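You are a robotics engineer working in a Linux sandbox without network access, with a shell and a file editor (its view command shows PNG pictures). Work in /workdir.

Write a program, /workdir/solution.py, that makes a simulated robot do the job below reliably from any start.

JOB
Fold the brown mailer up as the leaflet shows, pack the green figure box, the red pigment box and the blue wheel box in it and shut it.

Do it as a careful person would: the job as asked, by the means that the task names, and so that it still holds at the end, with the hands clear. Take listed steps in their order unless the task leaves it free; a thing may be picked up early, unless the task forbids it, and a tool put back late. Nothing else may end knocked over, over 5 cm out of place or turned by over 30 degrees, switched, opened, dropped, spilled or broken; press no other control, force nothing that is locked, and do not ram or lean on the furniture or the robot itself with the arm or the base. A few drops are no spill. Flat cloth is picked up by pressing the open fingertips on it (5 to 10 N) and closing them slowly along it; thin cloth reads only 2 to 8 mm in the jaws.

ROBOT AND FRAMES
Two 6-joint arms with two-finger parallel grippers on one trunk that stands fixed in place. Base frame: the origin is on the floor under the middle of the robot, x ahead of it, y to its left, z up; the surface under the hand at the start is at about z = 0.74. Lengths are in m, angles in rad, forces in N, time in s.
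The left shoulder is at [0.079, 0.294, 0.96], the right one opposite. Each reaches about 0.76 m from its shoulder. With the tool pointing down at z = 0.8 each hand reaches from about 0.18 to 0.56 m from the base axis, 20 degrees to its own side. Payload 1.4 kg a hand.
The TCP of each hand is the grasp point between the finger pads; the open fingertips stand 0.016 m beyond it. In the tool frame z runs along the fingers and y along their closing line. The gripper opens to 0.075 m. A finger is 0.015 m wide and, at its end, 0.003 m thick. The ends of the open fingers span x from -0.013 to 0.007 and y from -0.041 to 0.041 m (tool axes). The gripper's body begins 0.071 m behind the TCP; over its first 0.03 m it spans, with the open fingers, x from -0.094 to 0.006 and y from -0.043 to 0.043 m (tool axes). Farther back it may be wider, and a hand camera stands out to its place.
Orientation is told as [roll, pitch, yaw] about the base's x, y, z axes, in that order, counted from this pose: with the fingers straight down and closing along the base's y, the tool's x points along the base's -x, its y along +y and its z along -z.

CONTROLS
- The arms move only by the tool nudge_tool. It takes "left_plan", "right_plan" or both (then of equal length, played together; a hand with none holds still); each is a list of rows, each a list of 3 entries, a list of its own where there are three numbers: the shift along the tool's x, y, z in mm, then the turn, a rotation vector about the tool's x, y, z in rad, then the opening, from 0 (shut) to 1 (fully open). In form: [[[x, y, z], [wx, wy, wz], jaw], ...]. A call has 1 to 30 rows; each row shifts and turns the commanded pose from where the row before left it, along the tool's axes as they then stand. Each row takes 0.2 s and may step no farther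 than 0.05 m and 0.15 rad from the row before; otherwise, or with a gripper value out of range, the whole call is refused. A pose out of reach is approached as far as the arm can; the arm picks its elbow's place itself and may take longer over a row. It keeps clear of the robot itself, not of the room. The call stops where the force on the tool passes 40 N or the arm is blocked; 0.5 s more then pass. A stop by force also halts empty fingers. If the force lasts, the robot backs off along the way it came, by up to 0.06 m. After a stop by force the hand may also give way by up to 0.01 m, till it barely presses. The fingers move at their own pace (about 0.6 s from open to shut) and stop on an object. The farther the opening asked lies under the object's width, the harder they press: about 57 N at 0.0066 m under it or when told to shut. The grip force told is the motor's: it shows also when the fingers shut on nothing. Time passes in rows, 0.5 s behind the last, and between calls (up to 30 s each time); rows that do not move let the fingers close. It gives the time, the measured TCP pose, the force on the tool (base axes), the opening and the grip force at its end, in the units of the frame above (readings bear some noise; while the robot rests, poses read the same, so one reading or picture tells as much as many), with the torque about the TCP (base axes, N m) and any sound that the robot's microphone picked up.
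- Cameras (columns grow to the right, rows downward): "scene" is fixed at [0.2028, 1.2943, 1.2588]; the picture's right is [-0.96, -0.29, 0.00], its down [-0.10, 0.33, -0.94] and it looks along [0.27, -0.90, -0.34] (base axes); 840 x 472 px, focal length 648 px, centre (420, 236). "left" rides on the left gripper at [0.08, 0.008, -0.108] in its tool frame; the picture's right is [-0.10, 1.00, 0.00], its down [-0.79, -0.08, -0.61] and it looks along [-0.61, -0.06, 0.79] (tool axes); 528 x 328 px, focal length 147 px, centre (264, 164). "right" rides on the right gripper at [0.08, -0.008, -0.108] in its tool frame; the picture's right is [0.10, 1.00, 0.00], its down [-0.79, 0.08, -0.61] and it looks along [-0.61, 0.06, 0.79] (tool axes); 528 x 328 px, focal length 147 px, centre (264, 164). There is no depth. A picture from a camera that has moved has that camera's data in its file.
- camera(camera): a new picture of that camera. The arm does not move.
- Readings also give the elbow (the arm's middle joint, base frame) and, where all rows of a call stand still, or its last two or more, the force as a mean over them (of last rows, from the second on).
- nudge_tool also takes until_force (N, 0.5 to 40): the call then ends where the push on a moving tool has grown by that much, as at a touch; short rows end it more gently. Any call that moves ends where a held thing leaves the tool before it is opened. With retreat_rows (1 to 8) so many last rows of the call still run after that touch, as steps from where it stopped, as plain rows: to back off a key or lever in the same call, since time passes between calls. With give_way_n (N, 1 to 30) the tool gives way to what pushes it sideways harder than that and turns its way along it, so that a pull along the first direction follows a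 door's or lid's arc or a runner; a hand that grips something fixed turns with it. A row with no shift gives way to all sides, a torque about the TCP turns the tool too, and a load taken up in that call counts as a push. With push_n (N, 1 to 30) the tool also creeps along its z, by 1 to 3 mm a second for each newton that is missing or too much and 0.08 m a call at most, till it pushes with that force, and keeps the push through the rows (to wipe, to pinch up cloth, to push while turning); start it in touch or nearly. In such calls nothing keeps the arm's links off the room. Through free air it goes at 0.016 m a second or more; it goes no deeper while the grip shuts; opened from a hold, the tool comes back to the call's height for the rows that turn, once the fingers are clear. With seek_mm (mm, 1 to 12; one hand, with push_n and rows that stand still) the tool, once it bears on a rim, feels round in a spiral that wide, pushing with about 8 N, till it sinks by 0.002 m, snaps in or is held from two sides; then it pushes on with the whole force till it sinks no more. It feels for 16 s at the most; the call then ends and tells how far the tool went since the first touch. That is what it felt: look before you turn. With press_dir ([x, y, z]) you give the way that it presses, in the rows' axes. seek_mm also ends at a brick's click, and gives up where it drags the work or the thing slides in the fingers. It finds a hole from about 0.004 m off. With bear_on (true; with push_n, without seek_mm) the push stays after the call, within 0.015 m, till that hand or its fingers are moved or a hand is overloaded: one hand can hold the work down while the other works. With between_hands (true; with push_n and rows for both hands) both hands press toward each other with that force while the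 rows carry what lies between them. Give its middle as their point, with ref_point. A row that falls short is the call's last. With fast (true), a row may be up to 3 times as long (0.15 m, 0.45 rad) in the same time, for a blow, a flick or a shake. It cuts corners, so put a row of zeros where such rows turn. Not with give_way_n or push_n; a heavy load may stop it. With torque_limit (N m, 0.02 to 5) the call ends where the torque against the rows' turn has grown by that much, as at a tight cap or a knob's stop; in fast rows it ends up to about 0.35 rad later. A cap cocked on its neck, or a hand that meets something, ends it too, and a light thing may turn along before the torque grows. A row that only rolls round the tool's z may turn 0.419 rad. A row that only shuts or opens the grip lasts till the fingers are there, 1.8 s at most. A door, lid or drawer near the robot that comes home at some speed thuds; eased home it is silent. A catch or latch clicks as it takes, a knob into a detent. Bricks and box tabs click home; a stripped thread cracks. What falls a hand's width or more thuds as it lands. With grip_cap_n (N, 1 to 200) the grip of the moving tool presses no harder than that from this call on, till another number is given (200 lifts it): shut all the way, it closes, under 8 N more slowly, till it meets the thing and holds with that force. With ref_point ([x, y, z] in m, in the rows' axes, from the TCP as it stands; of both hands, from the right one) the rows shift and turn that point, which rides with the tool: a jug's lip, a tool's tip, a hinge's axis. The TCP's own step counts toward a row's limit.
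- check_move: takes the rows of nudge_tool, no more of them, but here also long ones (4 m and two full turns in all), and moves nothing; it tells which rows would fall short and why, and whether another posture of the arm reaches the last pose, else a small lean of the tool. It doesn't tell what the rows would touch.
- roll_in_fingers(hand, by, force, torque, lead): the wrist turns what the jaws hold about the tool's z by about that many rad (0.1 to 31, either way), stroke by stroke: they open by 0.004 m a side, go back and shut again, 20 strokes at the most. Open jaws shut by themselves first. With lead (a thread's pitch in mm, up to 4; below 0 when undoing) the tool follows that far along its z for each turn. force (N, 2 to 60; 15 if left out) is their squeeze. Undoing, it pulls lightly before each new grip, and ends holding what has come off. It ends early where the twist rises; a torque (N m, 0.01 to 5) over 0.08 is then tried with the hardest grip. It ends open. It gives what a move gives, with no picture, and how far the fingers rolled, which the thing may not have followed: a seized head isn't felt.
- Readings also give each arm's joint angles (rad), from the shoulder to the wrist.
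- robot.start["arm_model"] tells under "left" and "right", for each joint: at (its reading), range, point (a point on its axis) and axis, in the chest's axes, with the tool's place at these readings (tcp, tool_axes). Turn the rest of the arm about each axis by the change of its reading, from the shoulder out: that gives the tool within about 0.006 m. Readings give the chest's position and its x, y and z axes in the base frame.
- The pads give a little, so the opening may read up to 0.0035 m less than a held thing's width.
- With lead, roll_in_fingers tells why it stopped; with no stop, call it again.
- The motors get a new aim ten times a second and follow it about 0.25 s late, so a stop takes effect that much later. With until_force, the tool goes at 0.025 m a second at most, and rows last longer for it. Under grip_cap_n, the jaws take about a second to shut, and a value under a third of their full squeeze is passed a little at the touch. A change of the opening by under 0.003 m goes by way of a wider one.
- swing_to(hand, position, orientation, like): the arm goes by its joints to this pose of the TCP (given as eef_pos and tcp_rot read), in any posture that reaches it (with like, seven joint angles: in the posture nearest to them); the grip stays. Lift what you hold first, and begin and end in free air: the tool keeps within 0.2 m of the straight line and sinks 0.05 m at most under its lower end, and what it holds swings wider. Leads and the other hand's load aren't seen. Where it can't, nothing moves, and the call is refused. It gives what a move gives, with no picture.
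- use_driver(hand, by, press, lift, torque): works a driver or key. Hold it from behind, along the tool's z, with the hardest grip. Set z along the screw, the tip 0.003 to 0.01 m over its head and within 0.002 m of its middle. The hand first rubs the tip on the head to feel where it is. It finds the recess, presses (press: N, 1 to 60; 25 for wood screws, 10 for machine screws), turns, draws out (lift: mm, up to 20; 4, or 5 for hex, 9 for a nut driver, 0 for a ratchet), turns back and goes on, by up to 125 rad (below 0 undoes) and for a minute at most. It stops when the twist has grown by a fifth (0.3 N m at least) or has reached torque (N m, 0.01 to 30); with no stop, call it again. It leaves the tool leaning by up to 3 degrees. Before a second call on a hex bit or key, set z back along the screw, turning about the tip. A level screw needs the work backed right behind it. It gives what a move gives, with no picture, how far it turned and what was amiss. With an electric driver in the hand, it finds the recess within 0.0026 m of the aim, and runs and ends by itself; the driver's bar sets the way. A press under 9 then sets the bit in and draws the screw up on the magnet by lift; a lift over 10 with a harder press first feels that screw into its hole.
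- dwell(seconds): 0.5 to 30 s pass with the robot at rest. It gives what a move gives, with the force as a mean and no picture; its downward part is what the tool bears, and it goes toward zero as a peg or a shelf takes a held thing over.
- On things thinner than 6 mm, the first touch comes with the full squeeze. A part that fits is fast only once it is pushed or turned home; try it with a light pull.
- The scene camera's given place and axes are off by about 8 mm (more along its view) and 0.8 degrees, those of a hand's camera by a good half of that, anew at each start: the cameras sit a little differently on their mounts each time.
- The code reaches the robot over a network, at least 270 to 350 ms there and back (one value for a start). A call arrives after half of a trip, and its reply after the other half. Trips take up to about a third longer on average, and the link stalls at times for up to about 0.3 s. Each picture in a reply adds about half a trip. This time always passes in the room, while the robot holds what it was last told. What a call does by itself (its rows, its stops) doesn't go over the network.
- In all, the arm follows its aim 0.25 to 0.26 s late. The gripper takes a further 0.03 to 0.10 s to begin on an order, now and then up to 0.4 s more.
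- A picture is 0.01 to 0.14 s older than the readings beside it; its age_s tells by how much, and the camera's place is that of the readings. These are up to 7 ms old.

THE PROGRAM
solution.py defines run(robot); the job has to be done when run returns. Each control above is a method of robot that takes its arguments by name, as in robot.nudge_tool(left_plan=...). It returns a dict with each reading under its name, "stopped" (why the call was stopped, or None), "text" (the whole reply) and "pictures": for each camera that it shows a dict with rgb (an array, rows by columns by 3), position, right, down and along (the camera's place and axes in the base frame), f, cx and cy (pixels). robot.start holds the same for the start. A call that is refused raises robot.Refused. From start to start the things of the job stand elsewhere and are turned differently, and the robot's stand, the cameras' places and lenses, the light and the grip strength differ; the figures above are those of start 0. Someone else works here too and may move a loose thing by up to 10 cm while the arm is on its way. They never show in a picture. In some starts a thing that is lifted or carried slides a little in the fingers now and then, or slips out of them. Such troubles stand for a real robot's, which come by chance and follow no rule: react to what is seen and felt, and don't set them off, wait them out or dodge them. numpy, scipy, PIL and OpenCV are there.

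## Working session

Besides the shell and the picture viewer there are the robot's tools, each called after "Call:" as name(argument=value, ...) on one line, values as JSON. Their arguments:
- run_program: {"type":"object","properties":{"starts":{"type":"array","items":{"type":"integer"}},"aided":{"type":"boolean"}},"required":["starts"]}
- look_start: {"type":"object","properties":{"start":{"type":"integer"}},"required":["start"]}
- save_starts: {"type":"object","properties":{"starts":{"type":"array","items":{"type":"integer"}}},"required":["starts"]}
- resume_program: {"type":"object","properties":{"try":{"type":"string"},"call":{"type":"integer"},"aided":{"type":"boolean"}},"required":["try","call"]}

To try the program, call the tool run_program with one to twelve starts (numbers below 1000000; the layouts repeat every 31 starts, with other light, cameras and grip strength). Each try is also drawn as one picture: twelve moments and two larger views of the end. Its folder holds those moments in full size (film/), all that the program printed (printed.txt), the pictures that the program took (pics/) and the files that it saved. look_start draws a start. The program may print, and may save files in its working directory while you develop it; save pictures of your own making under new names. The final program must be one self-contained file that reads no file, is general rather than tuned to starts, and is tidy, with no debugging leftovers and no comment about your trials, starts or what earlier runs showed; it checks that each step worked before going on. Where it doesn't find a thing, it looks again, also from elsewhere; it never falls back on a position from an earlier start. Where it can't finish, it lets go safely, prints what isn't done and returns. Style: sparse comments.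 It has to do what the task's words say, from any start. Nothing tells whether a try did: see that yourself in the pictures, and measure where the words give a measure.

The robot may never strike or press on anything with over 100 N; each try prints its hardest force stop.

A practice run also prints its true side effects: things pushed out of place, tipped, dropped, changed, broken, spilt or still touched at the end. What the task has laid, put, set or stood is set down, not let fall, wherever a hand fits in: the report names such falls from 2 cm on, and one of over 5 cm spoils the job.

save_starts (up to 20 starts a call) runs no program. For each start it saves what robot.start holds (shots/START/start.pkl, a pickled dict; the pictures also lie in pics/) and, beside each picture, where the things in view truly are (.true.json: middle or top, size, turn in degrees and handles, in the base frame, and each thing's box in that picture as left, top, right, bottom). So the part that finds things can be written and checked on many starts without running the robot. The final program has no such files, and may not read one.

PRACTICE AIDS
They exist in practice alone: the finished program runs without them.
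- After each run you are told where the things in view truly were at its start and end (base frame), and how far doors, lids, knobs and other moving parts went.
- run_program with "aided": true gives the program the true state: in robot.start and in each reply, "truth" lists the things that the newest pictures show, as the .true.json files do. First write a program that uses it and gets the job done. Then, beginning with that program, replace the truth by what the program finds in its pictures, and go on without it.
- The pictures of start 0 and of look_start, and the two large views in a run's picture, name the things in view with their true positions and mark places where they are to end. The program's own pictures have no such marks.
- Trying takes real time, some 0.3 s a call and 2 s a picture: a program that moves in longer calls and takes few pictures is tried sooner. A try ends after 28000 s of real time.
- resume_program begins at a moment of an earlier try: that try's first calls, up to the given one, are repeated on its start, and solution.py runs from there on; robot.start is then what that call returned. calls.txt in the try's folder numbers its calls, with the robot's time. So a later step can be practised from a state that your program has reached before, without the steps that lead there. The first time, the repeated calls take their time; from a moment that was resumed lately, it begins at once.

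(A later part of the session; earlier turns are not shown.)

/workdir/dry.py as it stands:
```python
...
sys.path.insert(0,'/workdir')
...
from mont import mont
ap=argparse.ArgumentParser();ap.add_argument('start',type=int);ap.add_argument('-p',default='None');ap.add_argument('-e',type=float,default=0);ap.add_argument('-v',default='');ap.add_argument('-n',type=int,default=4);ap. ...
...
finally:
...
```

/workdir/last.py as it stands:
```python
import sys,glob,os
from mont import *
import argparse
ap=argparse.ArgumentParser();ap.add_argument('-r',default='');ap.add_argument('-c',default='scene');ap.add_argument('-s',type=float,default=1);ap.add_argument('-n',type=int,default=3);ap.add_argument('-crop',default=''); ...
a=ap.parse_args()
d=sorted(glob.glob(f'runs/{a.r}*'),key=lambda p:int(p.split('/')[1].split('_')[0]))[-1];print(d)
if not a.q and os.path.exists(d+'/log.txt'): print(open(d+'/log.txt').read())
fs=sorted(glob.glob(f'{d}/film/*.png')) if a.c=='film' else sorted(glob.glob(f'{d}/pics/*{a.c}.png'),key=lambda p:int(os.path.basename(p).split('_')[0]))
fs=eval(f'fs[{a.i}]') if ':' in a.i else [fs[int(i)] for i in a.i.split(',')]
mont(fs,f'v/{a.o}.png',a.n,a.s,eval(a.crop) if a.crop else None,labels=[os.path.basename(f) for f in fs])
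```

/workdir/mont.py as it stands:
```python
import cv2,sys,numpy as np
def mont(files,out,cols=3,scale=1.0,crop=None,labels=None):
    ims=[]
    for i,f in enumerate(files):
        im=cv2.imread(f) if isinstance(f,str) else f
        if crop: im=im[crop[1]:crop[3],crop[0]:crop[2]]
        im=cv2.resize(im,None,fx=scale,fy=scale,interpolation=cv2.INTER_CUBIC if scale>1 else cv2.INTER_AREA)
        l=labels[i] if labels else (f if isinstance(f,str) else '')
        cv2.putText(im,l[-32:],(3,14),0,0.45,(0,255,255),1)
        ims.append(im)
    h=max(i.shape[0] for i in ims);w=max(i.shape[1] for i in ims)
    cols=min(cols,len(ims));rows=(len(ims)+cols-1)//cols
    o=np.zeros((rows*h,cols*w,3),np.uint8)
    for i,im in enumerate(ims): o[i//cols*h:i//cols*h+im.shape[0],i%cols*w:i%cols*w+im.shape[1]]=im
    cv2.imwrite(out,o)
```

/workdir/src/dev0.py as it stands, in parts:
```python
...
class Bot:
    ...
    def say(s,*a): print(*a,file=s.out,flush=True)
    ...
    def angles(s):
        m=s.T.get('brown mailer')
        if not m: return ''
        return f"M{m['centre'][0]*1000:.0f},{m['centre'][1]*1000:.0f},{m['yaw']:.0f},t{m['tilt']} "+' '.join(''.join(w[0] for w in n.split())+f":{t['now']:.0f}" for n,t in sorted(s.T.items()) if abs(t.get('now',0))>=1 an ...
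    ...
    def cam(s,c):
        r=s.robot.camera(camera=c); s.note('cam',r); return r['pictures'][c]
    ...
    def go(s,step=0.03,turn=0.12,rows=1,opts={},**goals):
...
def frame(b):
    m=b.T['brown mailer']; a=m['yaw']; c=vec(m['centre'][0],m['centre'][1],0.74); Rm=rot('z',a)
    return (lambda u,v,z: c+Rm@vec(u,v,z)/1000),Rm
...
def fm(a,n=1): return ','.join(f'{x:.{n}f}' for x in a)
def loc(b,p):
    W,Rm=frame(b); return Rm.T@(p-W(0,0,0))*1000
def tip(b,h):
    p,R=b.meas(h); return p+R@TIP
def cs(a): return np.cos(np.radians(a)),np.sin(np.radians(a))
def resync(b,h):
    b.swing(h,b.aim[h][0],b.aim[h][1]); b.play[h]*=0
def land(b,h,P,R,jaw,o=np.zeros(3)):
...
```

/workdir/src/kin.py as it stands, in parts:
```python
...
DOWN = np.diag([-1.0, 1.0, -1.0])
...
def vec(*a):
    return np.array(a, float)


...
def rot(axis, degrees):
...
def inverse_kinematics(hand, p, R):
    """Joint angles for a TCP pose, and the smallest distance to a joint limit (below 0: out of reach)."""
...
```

```bash
cd /workdir
cat > law.py <<'E'
import numpy as np
def update(s,dt):
    q=s.d.qpos[s.hq];r=s.m.qpos_spring[s.hq]
    s.peak=np.maximum(s.peak,np.abs(q));y=np.radians(17)+.375*np.maximum(0,s.peak-np.radians(17))
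    s.m.qpos_spring[s.hq]=np.clip(r,q-y,q+y);s.m.jnt_stiffness[s.hj]=s.k0*.6*np.radians(17)/y
E
cat > exp/e6.py <<'E'
def main(b):
    W,Rm=frame(b)
    RR=Rm@rot('y',40)@rot('z',120)@DOWN;D=DOWN;E='front wall'
    def st(): return fm(loc(b,tip(b,'left')),0)+' F'+fm((Rm.T@b.r['left_wrist_force']),1)+' '+b.angles()
    b.go(left=(W(-166,-100,120),Rm@D,0));b.go(right=(W(-10,45,25),RR,0))
    b.go(right=[(W(-10,45,4),None,None),(None,None,None,[0,0,-22])],step=.006)
    U=-70
    for fh,lag in ((8,5),(10,0),(10,10)):
        W,Rm=frame(b);resync(b,'left')
        z=land(b,'left',W(U,-143,0),Rm@rot('x',lag)@D,0)
        b.go(left=[(W(U,-136,z),None,None),(None,None,None,Rm@[0,fh,0])],step=.002,rows=4,opts=dict(push_n=2))
        for a in (8,16,24,32,38):
            b.go(left=[(W(U,-61.5-75*cs(a)[0],z+75*cs(a)[1]),Rm@rot('x',lag-min(a,30))@rot('y',-a*.5)@D,None,Rm@[0,fh*cs(a)[0]+2*cs(a)[1],2-fh*cs(a)[1]])],step=.004);b.say(a,st())
            if b.T[E]['now']<a/2: break
        b.go(left=(W(U,-148,30),Rm@D,None)); b.say('off',b.angles())
        if b.T[E]['now']>6: break
    def P(a,r,t): return W(U,-61.5-r*cs(a)[0]-t*cs(a)[1],1.5+r*cs(a)[1]-t*cs(a)[0])
    def O(a): return Rm@rot('x',a)@rot('y',-20)@D
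    resync(b,'left')
    b.go(left=[(W(U,-146,3),O(15),0),(W(U,-134,3),None,0,Rm@[0,5,0])],step=.01)
    b.go(left=[(P(a,r,t),O(15),0,Rm@[0,f*cs(a)[0]+2*cs(a)[1],2*cs(a)[0]-f*cs(a)[1]]) for a,r,t,f in((20,70,10,5),(35,67,9,4),(50,63,8,2),(70,58,5,0),(90,55,4,0))],step=.006);b.say('up',st())
    for amax,hold in ((120,1),(120,1),(120,75),(150,1),(172,1)):
        b.go(left=[(P(a,55,4),O(15 if a<120 else 0),0) for a in np.linspace(60,amax,6)],step=.012)
        b.go(left=(None,None,None,[0,0,-3*(amax>160)]),rows=hold+2);b.say('over',hold,st())
        b.go(left=[(P(a,58,6),O(15),0) for a in np.linspace(amax-15,45,4)],step=.02);b.say('  rest',b.angles())
    b.cam('scene')
    b.go(left=[(W(U,-110,100),O(0),0),(W(U,-25,100),O(0),0),(P(130,50,-4),O(0),0)])
    for amin in (85,70,55,40):
        b.go(left=[(P(a,55,-4),O(-5),0) for a in np.linspace(110,amin,4)],step=.012);b.go(left=(None,None,None),rows=8);b.say('back',st())
        b.go(left=[(P(a,55,-4),O(-5),0) for a in np.linspace(amin,120,3)],step=.02);b.say('  rest',b.angles())
    b.go(left=[(W(U,-35,100),O(0),0),(W(-145,-30,100),O(0),0),(W(-145,-35,25),O(-10),0)])
    for amin in (30,60,90):
        b.go(left=[(W(-100-45*cs(a)[0],-61.5-45*cs(a)[1],25),Rm@rot('z',a*.8)@rot('x',-10)@rot('y',-30)@D,0) for a in np.linspace(0,amin,4)],step=.012);b.say('ear back',st())
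        b.go(left=(W(-150,-35,25),O(-10),0));b.say('  rest',b.angles())
    b.cam('scene')
E
cat src/kin.py src/dev0.py exp/e6.py > solution.py; python3 dry.py 26 -t 99 2>&1 | cut -c1-100 | grep "HIT\|IK\|off\|sim\|Err"
```

```text
off M422,135,-92,t0 
off M428,135,-94,t0 
off M432,136,-96,t0 fw:2
 sim 158 real 39
```

```bash
cd /workdir && ls && cat exp/e6.py && cat src/dev0.py
```

```text
dry
dry.py
exp
last.py
law.py
mont.py
pics
runs
shots
sim.py
solution.py
src
start0
top.py
v
def main(b):
    W,Rm=frame(b)
    RR=Rm@rot('y',40)@rot('z',120)@DOWN;D=DOWN;E='front wall'
    def st(): return fm(loc(b,tip(b,'left')),0)+' F'+fm((Rm.T@b.r['left_wrist_force']),1)+' '+b.angles()
    b.go(left=(W(-166,-100,120),Rm@D,0));b.go(right=(W(-10,45,25),RR,0))
    b.go(right=[(W(-10,45,4),None,None),(None,None,None,[0,0,-22])],step=.006)
    U=-70
    for fh,lag in ((8,5),(10,0),(10,10)):
        W,Rm=frame(b);resync(b,'left')
        z=land(b,'left',W(U,-143,0),Rm@rot('x',lag)@D,0)
        b.go(left=[(W(U,-136,z),None,None),(None,None,None,Rm@[0,fh,0])],step=.002,rows=4,opts=dict(push_n=2))
        for a in (8,16,24,32,38):
            b.go(left=[(W(U,-61.5-75*cs(a)[0],z+75*cs(a)[1]),Rm@rot('x',lag-min(a,30))@rot('y',-a*.5)@D,None,Rm@[0,fh*cs(a)[0]+2*cs(a)[1],2-fh*cs(a)[1]])],step=.004);b.say(a,st())
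            if b.T[E]['now']<a/2: break
        b.go(left=(W(U,-148,30),Rm@D,None)); b.say('off',b.angles())
        if b.T[E]['now']>6: break
    def P(a,r,t): return W(U,-61.5-r*cs(a)[0]-t*cs(a)[1],1.5+r*cs(a)[1]-t*cs(a)[0])
    def O(a): return Rm@rot('x',a)@rot('y',-20)@D
    resync(b,'left')
    b.go(left=[(W(U,-146,3),O(15),0),(W(U,-134,3),None,0,Rm@[0,5,0])],step=.01)
    b.go(left=[(P(a,r,t),O(15),0,Rm@[0,f*cs(a)[0]+2*cs(a)[1],2*cs(a)[0]-f*cs(a)[1]]) for a,r,t,f in((20,70,10,5),(35,67,9,4),(50,63,8,2),(70,58,5,0),(90,55,4,0))],step=.006);b.say('up',st())
    for amax,hold in ((120,1),(120,1),(120,75),(150,1),(172,1)):
        b.go(left=[(P(a,55,4),O(15 if a<120 else 0),0) for a in np.linspace(60,amax,6)],step=.012)
        b.go(left=(None,None,None,[0,0,-3*(amax>160)]),rows=hold+2);b.say('over',hold,st())
        b.go(left=[(P(a,58,6),O(15),0) for a in np.linspace(amax-15,45,4)],step=.02);b.say('  rest',b.angles())
    b.cam('scene')
    b.go(left=[(W(U,-110,100),O(0),0),(W(U,-25,100),O(0),0),(P(130,50,-4),O(0),0)])
    for amin in (85,70,55,40):
        b.go(left=[(P(a,55,-4),O(-5),0) for a in np.linspace(110,amin,4)],step=.012);b.go(left=(None,None,None),rows=8);b.say('back',st())
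        b.go(left=[(P(a,55,-4),O(-5),0) for a in np.linspace(amin,120,3)],step=.02);b.say('  rest',b.angles())
    b.go(left=[(W(U,-35,100),O(0),0),(W(-145,-30,100),O(0),0),(W(-145,-35,25),O(-10),0)])
    for amin in (30,60,90):
        b.go(left=[(W(-100-45*cs(a)[0],-61.5-45*cs(a)[1],25),Rm@rot('z',a*.8)@rot('x',-10)@rot('y',-30)@D,0) for a in np.linspace(0,amin,4)],step=.012);b.say('ear back',st())
        b.go(left=(W(-150,-35,25),O(-10),0));b.say('  rest',b.angles())
    b.cam('scene')
import pickle, time
TIP=vec(0,0,0.016)
STIFF=vec(80,80,80,13,13,13);PLAY=vec(.006,.012,.011,.008,.007,.005)
class Bot:
    def __init__(s,robot):
        s.robot=robot; s.r=robot.start; s.log=[]; s.n=0
        s.cmd={h:s.meas(h) for h in HANDS}
        s.jaw={h:min(1,s.r[h+'_finger_gap']/0.075) for h in HANDS}
        s.aim={h:(tip(s,h),s.cmd[h][1],s.jaw[h],np.zeros(3)) for h in HANDS}; s.play={h:np.zeros(6) for h in HANDS}; s.q={h:inverse_kinematics(h,*s.cmd[h])[0] for h in HANDS}
        s.T={}; s.out=open('log.txt','w'); s.note('start',s.r)
    def say(s,*a): print(*a,file=s.out,flush=True)
    def meas(s,h): return np.array(s.r[h+'_eef_pos']),Rot.from_euler('xyz',s.r[h+'_tcp_rot']).as_matrix()@DOWN
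    def note(s,tag,r):
        s.seen=[]
        for l in r['text'].split('\n'):
            if tag!='cam' and not l.startswith(('t:','left_','right_','chest','left joints','right joints','stops so far')) and 'as was asked' not in l: s.say('TXT',l[:250])
        for t in r.get('truth') or []: s.T[t['name'].replace('brown mailer ','')]=t; s.seen.append(t['name'].replace('brown mailer ',''))
        s.log.append((tag,{k:v for k,v in r.items() if k!='text'},dict(s.cmd),dict(s.q)))
    def angles(s):
        m=s.T.get('brown mailer')
        if not m: return ''
        return f"M{m['centre'][0]*1000:.0f},{m['centre'][1]*1000:.0f},{m['yaw']:.0f},t{m['tilt']} "+' '.join(''.join(w[0] for w in n.split())+f":{t['now']:.0f}" for n,t in sorted(s.T.items()) if abs(t.get('now',0))>=1 and n in s.seen)
    def show(s,tag,h):
        p,R=s.meas(h)
        s.say(tag,s.r['t'],h[0],fm(loc(s,p+R@TIP)),'e',fm(frame(s)[1].T@(s.aim[h][0]-p-R@TIP)*1000,0),'F',fm(frame(s)[1].T@s.r[h+'_wrist_force'],0),s.r[h+'_finger_gap'],s.angles(),s.r.get('sound',''))
    def cam(s,c):
        r=s.robot.camera(camera=c); s.note('cam',r); return r['pictures'][c]
    def save(s): pickle.dump(s.log,open('log.pkl','wb'))
    def swing(s,h,p,R):
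        p=p-R@TIP
        s.r=s.robot.swing_to(hand=h,position=p.tolist(),orientation=Rot.from_matrix(R@DOWN).as_euler('xyz').tolist())
        s.cmd[h]=(p,R); s.note('swing',s.r)
    def go(s,step=0.03,turn=0.12,rows=1,opts={},**goals):
        goals={h:(g if isinstance(g,list) else [g]) for h,g in goals.items()}
        cur={h:s.aim[h] for h in goals}
        path={h:[] for h in goals}
        for i in range(max(len(g) for g in goals.values())):
            nxt={}
            for h,g in goals.items():
                g=g[min(i,len(g)-1)]
                nxt[h]=tuple(a if a is not None else b for a,b in zip(g[:3],cur[h]))+(np.asarray(g[3],float) if len(g)>3 else np.zeros(3),)
            w={h:Rot.from_matrix(cur[h][1].T@nxt[h][1]).as_rotvec() for h in goals}
            n=int(max([rows]+[np.ceil(max(np.linalg.norm(nxt[h][0]-cur[h][0])/step,np.linalg.norm(w[h])/turn,np.linalg.norm(nxt[h][3]-cur[h][3])/3)) for h in goals]))
            for h in goals:
                for k in range(1,n+1):
                    R=cur[h][1]@Rot.from_rotvec(w[h]*k/n).as_matrix()
                    t=cur[h][0]+(nxt[h][0]-cur[h][0])*k/n; F=cur[h][3]+(nxt[h][3]-cur[h][3])*k/n
                    q,m=inverse_kinematics(h,t-R@TIP,R)
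                    if m<0.01: s.say('IK',h,q.round(2),t); raise SystemExit
                    s.play[h]=np.clip(s.play[h]+(q-s.q[h])*2,-PLAY,PLAY); s.q[h]=q
                    _,_,P,A=forward_kinematics(h,q)
                    p,R,_,_=forward_kinematics(h,q+s.play[h]+np.cross(A,t-P)@F/STIFF)
                    path[h].append((p,R,nxt[h][2]))
            cur=nxt
        s.aim.update(cur)
        n=len(next(iter(path.values())))
        for i in range(0,n,30):
            plans={}
            for h in goals:
                p0,R0=s.cmd[h]; rws=[]
                for p,R,j in path[h][i:i+30]:
                    rws.append([(R0.T@(p-p0)*1000).tolist(),Rot.from_matrix(R0.T@R).as_rotvec().tolist(),float(j)]); p0,R0=p,R
                plans[h+'_plan']=rws; s.cmd[h]=(p0,R0); s.jaw[h]=j
            s.r=s.robot.nudge_tool(**plans,**opts)
            if s.r['stopped']:
                pass
                for h in goals: s.cmd[h]=s.meas(h)
                s.note('go',s.r); return False
            s.note('go',s.r)
            if 'out of reach' in s.r['text']: raise SystemExit
        return True
def ori(z,x):
    z=unit(z);x=np.asarray(x,float);x=unit(x-z*(x@z));return np.column_stack([x,np.cross(z,x),z])
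def run(robot):
    b=Bot(robot)
    try: main(b)
    except SystemExit: pass
    finally: b.save()
def frame(b):
    m=b.T['brown mailer']; a=m['yaw']; c=vec(m['centre'][0],m['centre'][1],0.74); Rm=rot('z',a)
    return (lambda u,v,z: c+Rm@vec(u,v,z)/1000),Rm
def touch(b,h,f=5,d=0.04):
    p,R=b.cmd[h]; t=p+R@TIP
    b.go(**{h:(t-vec(0,0,d),None,None)},step=0.003,opts=dict(until_force=f)); b.show('touch',h)
    p2,R2=b.meas(h); z=(p2+R2@TIP)[2]
    b.cmd[h]=(vec(p[0],p[1],p2[2]),R)
    return (z-0.74)*1000

def fm(a,n=1): return ','.join(f'{x:.{n}f}' for x in a)
def loc(b,p):
    W,Rm=frame(b); return Rm.T@(p-W(0,0,0))*1000
def tip(b,h):
    p,R=b.meas(h); return p+R@TIP
def cs(a): return np.cos(np.radians(a)),np.sin(np.radians(a))
def resync(b,h):
    b.swing(h,b.aim[h][0],b.aim[h][1]); b.play[h]*=0
def land(b,h,P,R,jaw,o=np.zeros(3)):
    b.go(**{h:(P+o+vec(0,0,.012),R,jaw)}); z=5
    for i in range(8):
        b.go(**{h:(P+o+vec(0,0,z/1000),R,jaw)},step=.004)
        zz=loc(b,tip(b,h)-b.meas(h)[1]@R.T@o)[2]
        if zz<0.7 or b.r[h+'_wrist_force'][2]>2: break
        z-=min(3,zz)
    return z
```

```bash
cd /workdir && cat src/kin.py && cat last.py && cat law.py && cat dry.py
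```

```text
import numpy as np
import cv2
from scipy.spatial.transform import Rotation as Rot

HANDS = ("left", "right")
SIDE = {"left": 1.0, "right": -1.0}
DOWN = np.diag([-1.0, 1.0, -1.0])
TCP_OFFSET = np.array([0.044, 0.0, 0.1663])
JOINT_RANGE = np.array([[-2.583, 3.019], [-1.536, 2.059], [0.035, 3.054],
                        [-1.536, 1.536], [0.035, 3.107], [-2.059, 2.059]])


def vec(*a):
    return np.array(a, float)


def unit(v):
    return np.asarray(v, float) / np.linalg.norm(v)


def rot(axis, degrees):
    c, s = np.cos(np.radians(degrees)), np.sin(np.radians(degrees))
    if axis == "x":
        return np.array([[1, 0, 0], [0, c, -s], [0, s, c]])
    if axis == "y":
        return np.array([[c, 0, s], [0, 1, 0], [-s, 0, c]])
    return np.array([[c, -s, 0], [s, c, 0], [0, 0, 1]])


def inverse_kinematics(hand, p, R):
    """Joint angles for a TCP pose, and the smallest distance to a joint limit (below 0: out of reach)."""
    s = SIDE[hand]
    w = p - R @ TCP_OFFSET - vec(0.06, 0.3 * s, 0.96)
    yaw = np.arctan2(w[1], w[0])
    M = rot("z", -np.degrees(yaw)) @ R
    a = np.arctan2(M[0, 2], M[2, 2]) % (2 * np.pi)
    b = -np.arcsin(np.clip(M[1, 2], -1, 1))
    c = np.arctan2(M[1, 0], M[1, 1])
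    r, z = np.hypot(w[0], w[1]) - 0.02 - 0.074 * np.sin(a), w[2] - 0.074 * np.cos(a)
    upper, fore = 0.264, 0.2523
    cos_bend = (r * r + z * z - upper ** 2 - fore ** 2) / (2 * upper * fore)
    bend = np.arccos(np.clip(cos_bend, -1, 1))
    q2 = np.arctan2(r, z) - np.arctan2(fore * np.sin(bend), upper + fore * np.cos(bend))
    q3 = bend + 0.2403
    q = vec(-s * yaw, q2, q3, a - q2 - q3, np.pi / 2 - s * b, -s * c)
    margin = min((q - JOINT_RANGE[:, 0]).min(), (JOINT_RANGE[:, 1] - q).min(), (1 - cos_bend) * 2)
    return q, margin


def forward_kinematics(hand, q):
    """TCP position and rotation, with a point on each joint's axis and the axes."""
    s = SIDE[hand]
    d = np.degrees(q)
    Z = rot("z", -s * d[0])
    points = [vec(0.06, 0.3 * s, 0.96)]
    points.append(points[0] + Z[:, 0] * 0.02)
    for length, pitch in ((0.264, d[1]), (0.2523, d[1] + d[2] - np.degrees(0.2403)), (0.074, d[1:4].sum())):
        A = Z @ rot("y", pitch)
        points.append(points[-1] + A[:, 2] * length)
    R = A @ rot("x", s * (90 - d[4])) @ rot("z", -s * d[5])
    axes = [vec(0, 0, -s), Z[:, 1], Z[:, 1], Z[:, 1], -s * A[:, 0], -s * R[:, 2]]
    return points[-1] + R @ TCP_OFFSET, R, np.array(points + points[-1:]), np.array(axes)
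import sys,glob,os
from mont import *
import argparse
ap=argparse.ArgumentParser();ap.add_argument('-r',default='');ap.add_argument('-c',default='scene');ap.add_argument('-s',type=float,default=1);ap.add_argument('-n',type=int,default=3);ap.add_argument('-crop',default='');ap.add_argument('-i',default='1:');ap.add_argument('-q',action='store_true');ap.add_argument('-o',default='a')
a=ap.parse_args()
d=sorted(glob.glob(f'runs/{a.r}*'),key=lambda p:int(p.split('/')[1].split('_')[0]))[-1];print(d)
if not a.q and os.path.exists(d+'/log.txt'): print(open(d+'/log.txt').read())
fs=sorted(glob.glob(f'{d}/film/*.png')) if a.c=='film' else sorted(glob.glob(f'{d}/pics/*{a.c}.png'),key=lambda p:int(os.path.basename(p).split('_')[0]))
fs=eval(f'fs[{a.i}]') if ':' in a.i else [fs[int(i)] for i in a.i.split(',')]
mont(fs,f'v/{a.o}.png',a.n,a.s,eval(a.crop) if a.crop else None,labels=[os.path.basename(f) for f in fs])
import numpy as np
def update(s,dt):
    q=s.d.qpos[s.hq];r=s.m.qpos_spring[s.hq]
    s.peak=np.maximum(s.peak,np.abs(q));y=np.radians(17)+.375*np.maximum(0,s.peak-np.radians(17))
    s.m.qpos_spring[s.hq]=np.clip(r,q-y,q+y);s.m.jnt_stiffness[s.hj]=s.k0*.6*np.radians(17)/y
import sys,os,runpy,time,argparse
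sys.path.insert(0,'/workdir')
from sim import *
from mont import mont
ap=argparse.ArgumentParser();ap.add_argument('start',type=int);ap.add_argument('-p',default='None');ap.add_argument('-e',type=float,default=0);ap.add_argument('-v',default='');ap.add_argument('-n',type=int,default=4);ap.add_argument('-nb',action='store_true');ap.add_argument('-load');ap.add_argument('-save');ap.add_argument('-t',type=int,default=60);ap.add_argument('-i',default=':');ap.add_argument('-f',default='solution.py')
a=ap.parse_args();s=Sim(a.start,eval(a.p),a.nb);s.every=a.e
if a.v: s.views=eval(a.v)
os.makedirs('/workdir/dry',exist_ok=True);os.chdir('/workdir/dry');t=time.time()
if a.load: s.load(open(a.load,'rb').read())
try: runpy.run_path('/workdir/'+a.f)['run'](s)
finally:
    print(''.join(open('log.txt').readlines()[-a.t:]),'sim',round(s.d.time),'real',round(time.time()-t));s.snap('end')
    if a.save: open(a.save,'wb').write(s.state())
    fr=eval(f's.frames[{a.i}]');mont([f for _,f in fr],'/workdir/v/d.png',a.n,1,labels=[l for l,_ in fr])
```

Call:
run_program(starts=[26], aided=true)

```text
start 26: the program ran to its end; ended at 150 s after 67 calls; force stops 0; side effects: mailer is still touched; picture: runs/018_start26/film.png
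truly, at the start (base frame, m): brown mailer middle [0.42, 0.134, 0.741], turned -91.0 degrees; green figure box middle [0.544, -0.091, 0.748], turned -75.0 degrees; brown mailer inside top [0.424, 0.134, 0.743], turned -91.0 degrees; red pigment box middle [0.266, -0.082, 0.748], turned -80.0 degrees; blue wheel box middle [0.561, -0.29, 0.748], turned -114.0 degrees; brown mailer right inner wall middle [0.417, -0.085, 0.741], turned to 0.0 degrees (shut 90.0, open 0.0); brown mailer front wall middle [0.322, 0.135, 0.741], turned to 0.0 degrees (shut 90.0, open 0.0); brown mailer right wall top middle [0.418, -0.046, 0.741], turned to 0.0 degrees (shut 90.0, open 0.0); brown mailer right outer wall middle [0.418, -0.006, 0.741], turned to 0.0 degrees (shut 90.0, open 0.0); brown mailer right front ear middle [0.322, 0.007, 0.741], turned to -0.0 degrees (shut 90.0, open 0.0); brown mailer left front ear middle [0.325, 0.263, 0.741], turned to -0.0 degrees (shut 90.0, open 0.0); brown mailer left outer wall middle [0.422, 0.274, 0.741], turned to 0.0 degrees (shut 90.0, open 0.0); brown mailer right back ear middle [0.515, 0.005, 0.741], turned to 0.0 degrees (shut 90.0, open 0.0); brown mailer back wall middle [0.518, 0.133, 0.741], turned to -0.0 degrees (shut 90.0, open 0.0); brown mailer left wall top middle [0.422, 0.314, 0.741], turned to 0.0 degrees (shut 90.0, open 0.0); brown mailer left back ear middle [0.518, 0.26, 0.741], turned to 0.0 degrees (shut 90.0, open 0.0)
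truly, at the end (base frame, m): brown mailer middle [0.475, 0.125, 0.741], turned -98.0 degrees; green figure box middle [0.548, -0.1, 0.748], turned -82.0 degrees; brown mailer inside top [0.479, 0.124, 0.743], turned -98.0 degrees; red pigment box middle [0.266, -0.082, 0.748], turned -80.0 degrees; blue wheel box middle [0.561, -0.29, 0.748], turned -114.0 degrees; brown mailer left outer wall middle [0.494, 0.264, 0.741], turned to 0.0 degrees (shut 90.0, open 0.0); brown mailer left wall top middle [0.499, 0.303, 0.741], turned to -0.0 degrees (shut 90.0, open 0.0); brown mailer left front ear middle [0.396, 0.264, 0.742], turned to 0.0 degrees (shut 90.0, open 0.0); brown mailer left inner wall middle [0.505, 0.342, 0.741], turned to 0.0 degrees (shut 90.0, open 0.0); brown mailer front wall middle [0.378, 0.138, 0.742], turned to 0.5 degrees (shut 90.0, open 0.0); brown mailer back wall middle [0.572, 0.112, 0.741], turned to -0.0 degrees (shut 90.0, open 0.0); brown mailer right outer wall middle [0.456, -0.014, 0.741], turned to 0.0 degrees (shut 90.0, open 0.0); brown mailer left back ear middle [0.588, 0.238, 0.742], turned to 0.0 degrees (shut 90.0, open 0.0); brown mailer right front ear middle [0.362, 0.011, 0.742], turned to 0.1 degrees (shut 90.0, open 0.0); brown mailer right back ear middle [0.553, -0.015, 0.742], turned to 0.3 degrees (shut 90.0, open 0.0); brown mailer right wall top middle [0.451, -0.053, 0.741], turned to -0.0 degrees (shut 90.0, open 0.0)
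truly, parts that move: brown mailer right inner wall turns from 90 (shut) to 0 (open) degrees: 0 at the start, 0 to 0 on the way, 0 at the end; brown mailer front wall turns from 90 (shut) to 0 (open) degrees: 0 at the start, 0 to 2.4 on the way, 0.5 at the end; brown mailer right wall top turns from 90 (shut) to 0 (open) degrees: 0 at the start, 0 to 0 on the way, -0 at the end; brown mailer right outer wall turns from 90 (shut) to 0 (open) degrees: 0 at the start, 0 to 0 on the way, 0 at the end; brown mailer right front ear turns from 90 (shut) to 0 (open) degrees: -0 at the start, -0 to 0.1 on the way, 0.1 at the end; brown mailer left front ear turns from 90 (shut) to 0 (open) degrees: -0 at the start, -0 to 0.1 on the way, 0 at the end; brown mailer left outer wall turns from 90 (shut) to 0 (open) degrees: 0 at the start, 0 to 0 on the way, 0 at the end; brown mailer right back ear turns from 90 (shut) to 0 (open) degrees: 0 at the start, 0 to 0.5 on the way, 0.3 at the end
```

```bash
cd /workdir && ls exp runs && cat exp/e5.py && for r in 015 016 017; do echo == $r; tail -n 22 runs/${r}*/log.txt | cut -c1-150; tail -n 2 runs/${r}*/calls.txt | cut -c1-150; done
```

```text
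exp:
e1.py
e2.py
e3.py
e4.py
e5.py
e6.py

runs:
003_start0
004_start13
005_start13
006_start13
007_start13
008_start13
009_start13
010_start26
011_start26
012_start26
013_start26
014_start26
015_start26
016_start26
017_start26
018_start26
def main(b):
    W,Rm=frame(b)
    RR=Rm@rot('y',25)@rot('z',110)@DOWN;D=rot('z',70)@DOWN;D=rot('z',90)@DOWN
    RL=Rm@D
    def hold(u,v):
        b.go(right=[(b.aim['right'][0]+vec(0,0,.02),None,0),(W(u,v,25),RR,0)])
        b.go(right=[(W(u,v,4),None,None),(None,None,None,[0,0,-14])],step=.006)
    def st(o=np.zeros(3)): return fm(loc(b,tip(b,'left')-o)[::2])+' F'+fm((Rm.T@b.r['left_wrist_force'])[::2],1)+' '+b.angles()
    b.go(left=(W(-266,0,80),RL,0)); hold(60,0)
    for tilt in (66,):
        W,Rm=frame(b);R=Rm@rot('z',22)@rot('y',-tilt)@D;o=-R[:,1]*.0375
        z=land(b,'left',W(-266,0,1),R,1,o);b.cam('left')
        for fh in (3,6,10):
            b.go(left=[(W(-255,0,z+1)+o,None,None,b.aim['left'][3]),(None,None,None,Rm@[fh,0,0])],step=.002,rows=4,opts=dict(push_n=2,press_dir=(R.T@[0,0,-1]).tolist()));b.say('wedge',fh,st(o))
        for zz in (5,12,25):
            b.go(left=[(W(-255,0,z+zz)+o,None,None,Rm@[7,0,0])],step=.003);b.say('up',st(o))
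        b.cam('left')
        b.go(left=[(W(-285,0,30)+o,None,None)]);b.say('off',st(o))
    b.go(left=(W(-200,-90,60),RL,0));resync(b,'left');hold(60,-90);b.cam('left')
    V=-92;E='left front ear'
    def away():
        b.go(left=(W(-170,V,30),RL,None)); b.say('off',b.angles())
        b.go(left=(None,None,None),rows=25); b.say('wait',b.angles())
    for amax in (45,90,120,150,175):
        W,Rm=frame(b)
        for k in range(2):
          if b.T[E]['now']<9:
            resync(b,'left');fh=5
            z=land(b,'left',W(-165,V,0),RL,0)
            b.go(left=[(W(-157,V,z),None,None),(None,None,None,Rm@[fh,0,0])],step=.002,rows=4,opts=dict(push_n=2))
            for a in (10,20,30,40,50):
                b.go(left=[(W(-100-57*cs(a)[0],V,z+57*cs(a)[1]),Rm@rot('y',min(a,30)*.6)@D,None,Rm@[fh*cs(a)[0],0,1-fh*.9*cs(a)[1]])],step=.003);b.say(a,st())
                if b.T[E]['now']<a/2: break
            away()
        b.go(left=(W(-168,V,3),Rm@rot('y',-25)@D,0),step=.01)
        for a in range(30,amax+1,15):
            b.go(left=[(W(-100-42*cs(a)[0]-3*cs(a)[1],V,42*cs(a)[1]+2-(17 if a<50 else 5)),Rm@rot('y',-25 if a<120 else -15)@D,None)]*3,step=.008)
            if a>amax-20 or amax==175:b.say('arc',a,st())
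        if amax==175: b.go(left=(W(-60,V,6),None,None,[0,0,-3]),step=.006);b.say('flat',st())
        b.cam('left')
        b.go(left=[(W(-100-50*cs(a)[0]-10*cs(a)[1],V,50*cs(a)[1]+2),Rm@rot('y',-20)@D,None) for a in range(amax-20,20,-30)],step=.02)
        away()
== 015
0 -145.0,1.9 F-0.0,0.6 | -145.6,0.6 F0.2,0.7 | -131.9,0.5 F-8.3,2.3
4 -131.7,5.1 F-6.9,0.7 M422,134,-91,t0 fw:3
8 -132.4,9.5 F-6.4,-0.5 M422,134,-92,t0 fw:7
16 -78.7,24.5 F0.6,0.3 M423,134,-92,t0 
0 -143.8,2.9 F0.7,0.7 | -143.9,0.1 F0.3,1.6 | -131.5,2.0 F-8.9,0.5
4 -131.2,6.8 F-8.5,-0.8 M431,133,-95,t0 fw:4
8 -130.1,12.6 F-8.1,-0.4 M431,133,-95,t0 fw:9
16 -130.7,18.8 F-8.4,-1.2 M432,133,-96,t0 fw:14
24 -58.0,42.9 F1.2,-0.2 M432,133,-96,t0 
0 -141.3,5.6 F-0.6,0.3 | -142.2,1.8 F-0.4,0.4 | -143.9,-0.1 F-0.3,1.9 | -31.7,41.8 F0.6,0.5
4 -33.6,42.8 F0.6,-0.3 M449,129,-103,t0 
8 -32.9,47.3 F-0.7,0.2 M449,129,-103,t0 
30 55.1 s nudge_tool
31 56.1 s swing_to
== 016
IK left [-0.52  1.3   0.79  1.67  0.8  -0.8 ] [0.42444621 0.388723   0.79421552]
2 6.3 s nudge_tool
3 9.0 s nudge_tool
== 017
wait M420,134,-91,t0 lfe:41
arc 105 -94.1,35.3 F-0.5,0.5 M420,134,-91,t0 lfe:101
arc 120 -86.7,31.8 F-1.4,0.3 M420,134,-91,t0 lfe:115
off M420,134,-91,t0 lfe:60
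wait M420,134,-91,t0 lfe:60
arc 135 -76.0,24.0 F-1.2,0.3 M420,134,-91,t0 lfe:137
arc 150 -69.4,14.2 F-1.2,0.2 M420,134,-91,t0 lfe:156
off M420,134,-91,t0 lfe:84
wait M420,134,-91,t0 lfe:84
arc 30 -137.1,4.4 F-0.7,-1.1 M420,134,-91,t0 lfe:84
arc 45 -130.1,12.2 F0.2,-0.6 M420,134,-91,t0 lfe:84
arc 60 -123.1,31.8 F-0.2,0.0 M420,134,-91,t0 lfe:84
arc 75 -114.1,35.4 F-0.8,-0.8 M420,134,-91,t0 lfe:84
arc 90 -102.9,36.2 F-1.0,-0.4 M420,134,-91,t0 lfe:88
arc 105 -92.6,34.6 F-0.2,-0.6 M420,134,-91,t0 lfe:104
arc 120 -84.2,30.3 F-1.2,0.7 M420,134,-91,t0 lfe:120
arc 135 -76.2,24.4 F-1.3,1.6 M420,134,-91,t0 lfe:136
arc 150 -69.5,15.6 F-0.8,1.4 M420,134,-91,t0 lfe:154
arc 165 -64.2,6.1 F-2.0,2.2 M420,134,-91,t0 lfe:172
flat -64.4,5.7 F-1.9,8.0 M420,134,-91,t0 lfe:172
off M420,134,-91,t0 lfe:98
wait M420,134,-91,t0 lfe:98
90 168.1 s nudge_tool
91 173.9 s nudge_tool
```

```bash
cd /workdir && cat > exp/e7.py <<'E'
def main(b):
    b.cam('scene');b.cam('left')
    W,Rm=frame(b)
    RR=Rm@rot('y',25)@rot('z',110)@DOWN;D=rot('z',90)@DOWN;RL=Rm@D;V=-92
    def st(): return fm(loc(b,tip(b,'left')),0)+' F'+fm((Rm.T@b.r['left_wrist_force']),1)+' '+b.angles()
    def P(a,r,t): return W(-100-r*cs(a)[0]-t*cs(a)[1],V,1.5+r*cs(a)[1]-t*cs(a)[0])
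    def O(a): return Rm@rot('y',a)@D
    resync(b,'left')
    b.go(left=[(W(-150,V,80),O(-10),0),(W(-70,V,80),O(-10),0),(P(130,42,-3),O(-10),0)])
    for amin in (60,30,15,0,0):
        b.go(left=[(P(a,42,-2),O(-5),0) for a in np.linspace(105,amin,5)],step=.012);b.go(left=(None,None,None,[0,0,-3*(amin==0)]),rows=4);b.say('back',st())
        b.go(left=[(P(a,42,-4),O(-5),0) for a in np.linspace(amin,115,4)],step=.02);b.say('  rest',b.angles())
    b.go(left=[(W(-80,V,80),O(-10),0),(W(-160,V,80),O(-10),0),(P(15,65,3),O(-20),0)])
    for amax in (90,120,172,172):
        b.go(left=[(P(a,42,3),O(-20),0) for a in np.linspace(20,amax,7)],step=.012);b.go(left=(None,None,None,[0,0,-5*(amax>170)]),rows=4);b.say('fwd',st())
        b.go(left=[(P(a,46,6),O(-20),0) for a in np.linspace(amax-10,20,5)],step=.02);b.say('  rest',b.angles())
    b.aim['right']=(W(60,-90,30),RR,0,np.zeros(3));resync(b,'right')
    b.go(right=(W(160,0,120),RR,0))
    def E(th,a=45,e=40): return W(-96,-61.5-a*cs(th)[0]+e*cs(th)[1],1.5+a*cs(th)[1]+e*cs(th)[0])
    def G(th): return Rm@rot('x',35-th)@rot('z',-90)@DOWN
    b.go(left=[(W(-150,V,90),O(0),.6),(E(0,e=75),G(0),.6),(E(0),G(0),.6)]);b.go(left=(None,None,0),rows=5);b.say('pinch',b.r['left_finger_gap'],st())
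    for th in (15,30,45,60,75,90,100):
        b.go(left=(E(th),G(th),0),step=.006);b.say(th,st())
    b.cam('scene');b.cam('left')
    b.go(left=(None,None,.6),rows=8);b.say('open',st())
    b.go(left=(E(90,a=120),None,None));b.say('away',st());b.cam('scene')
E
cat > chk.py <<'E'
import sys;sys.path.insert(0,'src')
from kin import *
Rm=rot('z',-91);c=vec(.42,.134,.74)
for zz in (90,-90):
  for t0 in (20,35,50,60):
    print(zz,t0,[round(inverse_kinematics('left',c+Rm@vec(-.096,-.0615-.045*np.cos(np.radians(th))+.04*np.sin(np.radians(th)),.06),Rm@rot('x',t0-th)@rot('z',zz)@DOWN)[1],2) for th in (0,30,60,90,100)])
E
python3 chk.py
```

```text
90 20 [np.float64(0.55), np.float64(0.66), np.float64(-0.13), np.float64(-1.02), np.float64(-1.38)]
90 35 [np.float64(0.3), np.float64(0.93), np.float64(0.24), np.float64(-0.65), np.float64(-1.0)]
90 50 [np.float64(0.06), np.float64(0.65), np.float64(0.59), np.float64(-0.37), np.float64(-0.59)]
90 60 [np.float64(-0.07), np.float64(0.48), np.float64(0.82), np.float64(-0.01), np.float64(-0.48)]
-90 20 [np.float64(-0.72), np.float64(-0.85), np.float64(-0.96), np.float64(-1.04), np.float64(-1.06)]
-90 35 [np.float64(-0.69), np.float64(-0.81), np.float64(-0.92), np.float64(-1.0), np.float64(-1.03)]
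-90 50 [np.float64(-0.7), np.float64(-0.77), np.float64(-0.88), np.float64(-0.97), np.float64(-0.99)]
-90 60 [np.float64(-0.83), np.float64(-0.75), np.float64(-0.85), np.float64(-0.94), np.float64(-0.97)]
```

```bash
cd /workdir && sed -i "s/Rm@rot('x',35-th)@rot('z',-90)@DOWN/Rm@rot('x',42-th)@D/; s/(15,30,45,60,75,90,100)/(15,30,45,60,68)/; s/E(90,a=120)/E(68,a=120)/" exp/e7.py && cat src/kin.py src/dev0.py exp/e7.py > solution.py
```

```text
(no output)
```

Call:
resume_program(try="017", call=91, aided=true)

```text
refused: try: one of 007_start13, 008_start13, 009_start13, 010_start26, 011_start26, 012_start26, 013_start26, 014_start26, 015_start26, 016_start26, 017_start26, 018_start26
```

```bash
cd /workdir && python3 last.py -c film -i 0: -n 4 -s 0.5
```

```text
runs/018_start26
TXT stopped in row 12 (right hand): the arm was blocked (hand on something outside); the commanded pose is now the measured one
8 -51,-89,20 F-0.4,-0.8,0.3 M432,134,-94,t0 
off M432,134,-94,t0 
8 -58,-94,24 F0.0,-0.3,0.1 M466,125,-96,t0 
off M466,125,-96,t0 
8 -54,-68,33 F0.2,-0.6,-0.8 M475,125,-98,t0 
off M475,125,-98,t0 
up -66,-62,64 F0.2,-1.2,-0.5 M475,125,-98,t0 
over 1 -69,-48,52 F-0.1,-0.9,0.2 M475,125,-98,t0 
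  rest M475,125,-98,t0 
over 1 -68,-48,52 F-0.2,-0.0,-0.2 M475,125,-98,t0 
  rest M475,125,-98,t0 
over 75 -68,-46,51 F-0.1,-1.2,0.0 M475,125,-98,t0 
  rest M475,125,-98,t0 
over 1 -67,-23,34 F1.1,-1.0,-0.6 M475,125,-98,t0 
  rest M475,125,-98,t0 
over 1 -69,-17,9 F0.6,-1.5,-0.6 M475,125,-98,t0 
  rest M475,125,-98,t0 
back -64,-75,55 F-0.3,0.6,0.0 M475,125,-98,t0 
  rest M475,125,-98,t0 
back -64,-88,52 F0.8,0.9,-0.6 M475,125,-98,t0 
  rest M475,125,-98,t0 
back -65,-103,48 F0.2,1.5,-1.3 M475,125,-98,t0 
  rest M475,125,-98,t0 
back -63,-113,38 F0.2,1.0,0.0 M475,125,-98,t0 
  rest M475,125,-98,t0 
ear back -136,-98,24 F-1.3,2.2,0.0 M475,125,-98,t0 
  rest M475,125,-98,t0 
ear back -117,-114,25 F0.2,1.2,-1.4 M475,125,-98,t0 
  rest M475,125,-98,t0 
ear back -94,-121,22 F0.4,0.6,0.5 M475,125,-98,t0 
  rest M475,125,-98,t0 
```

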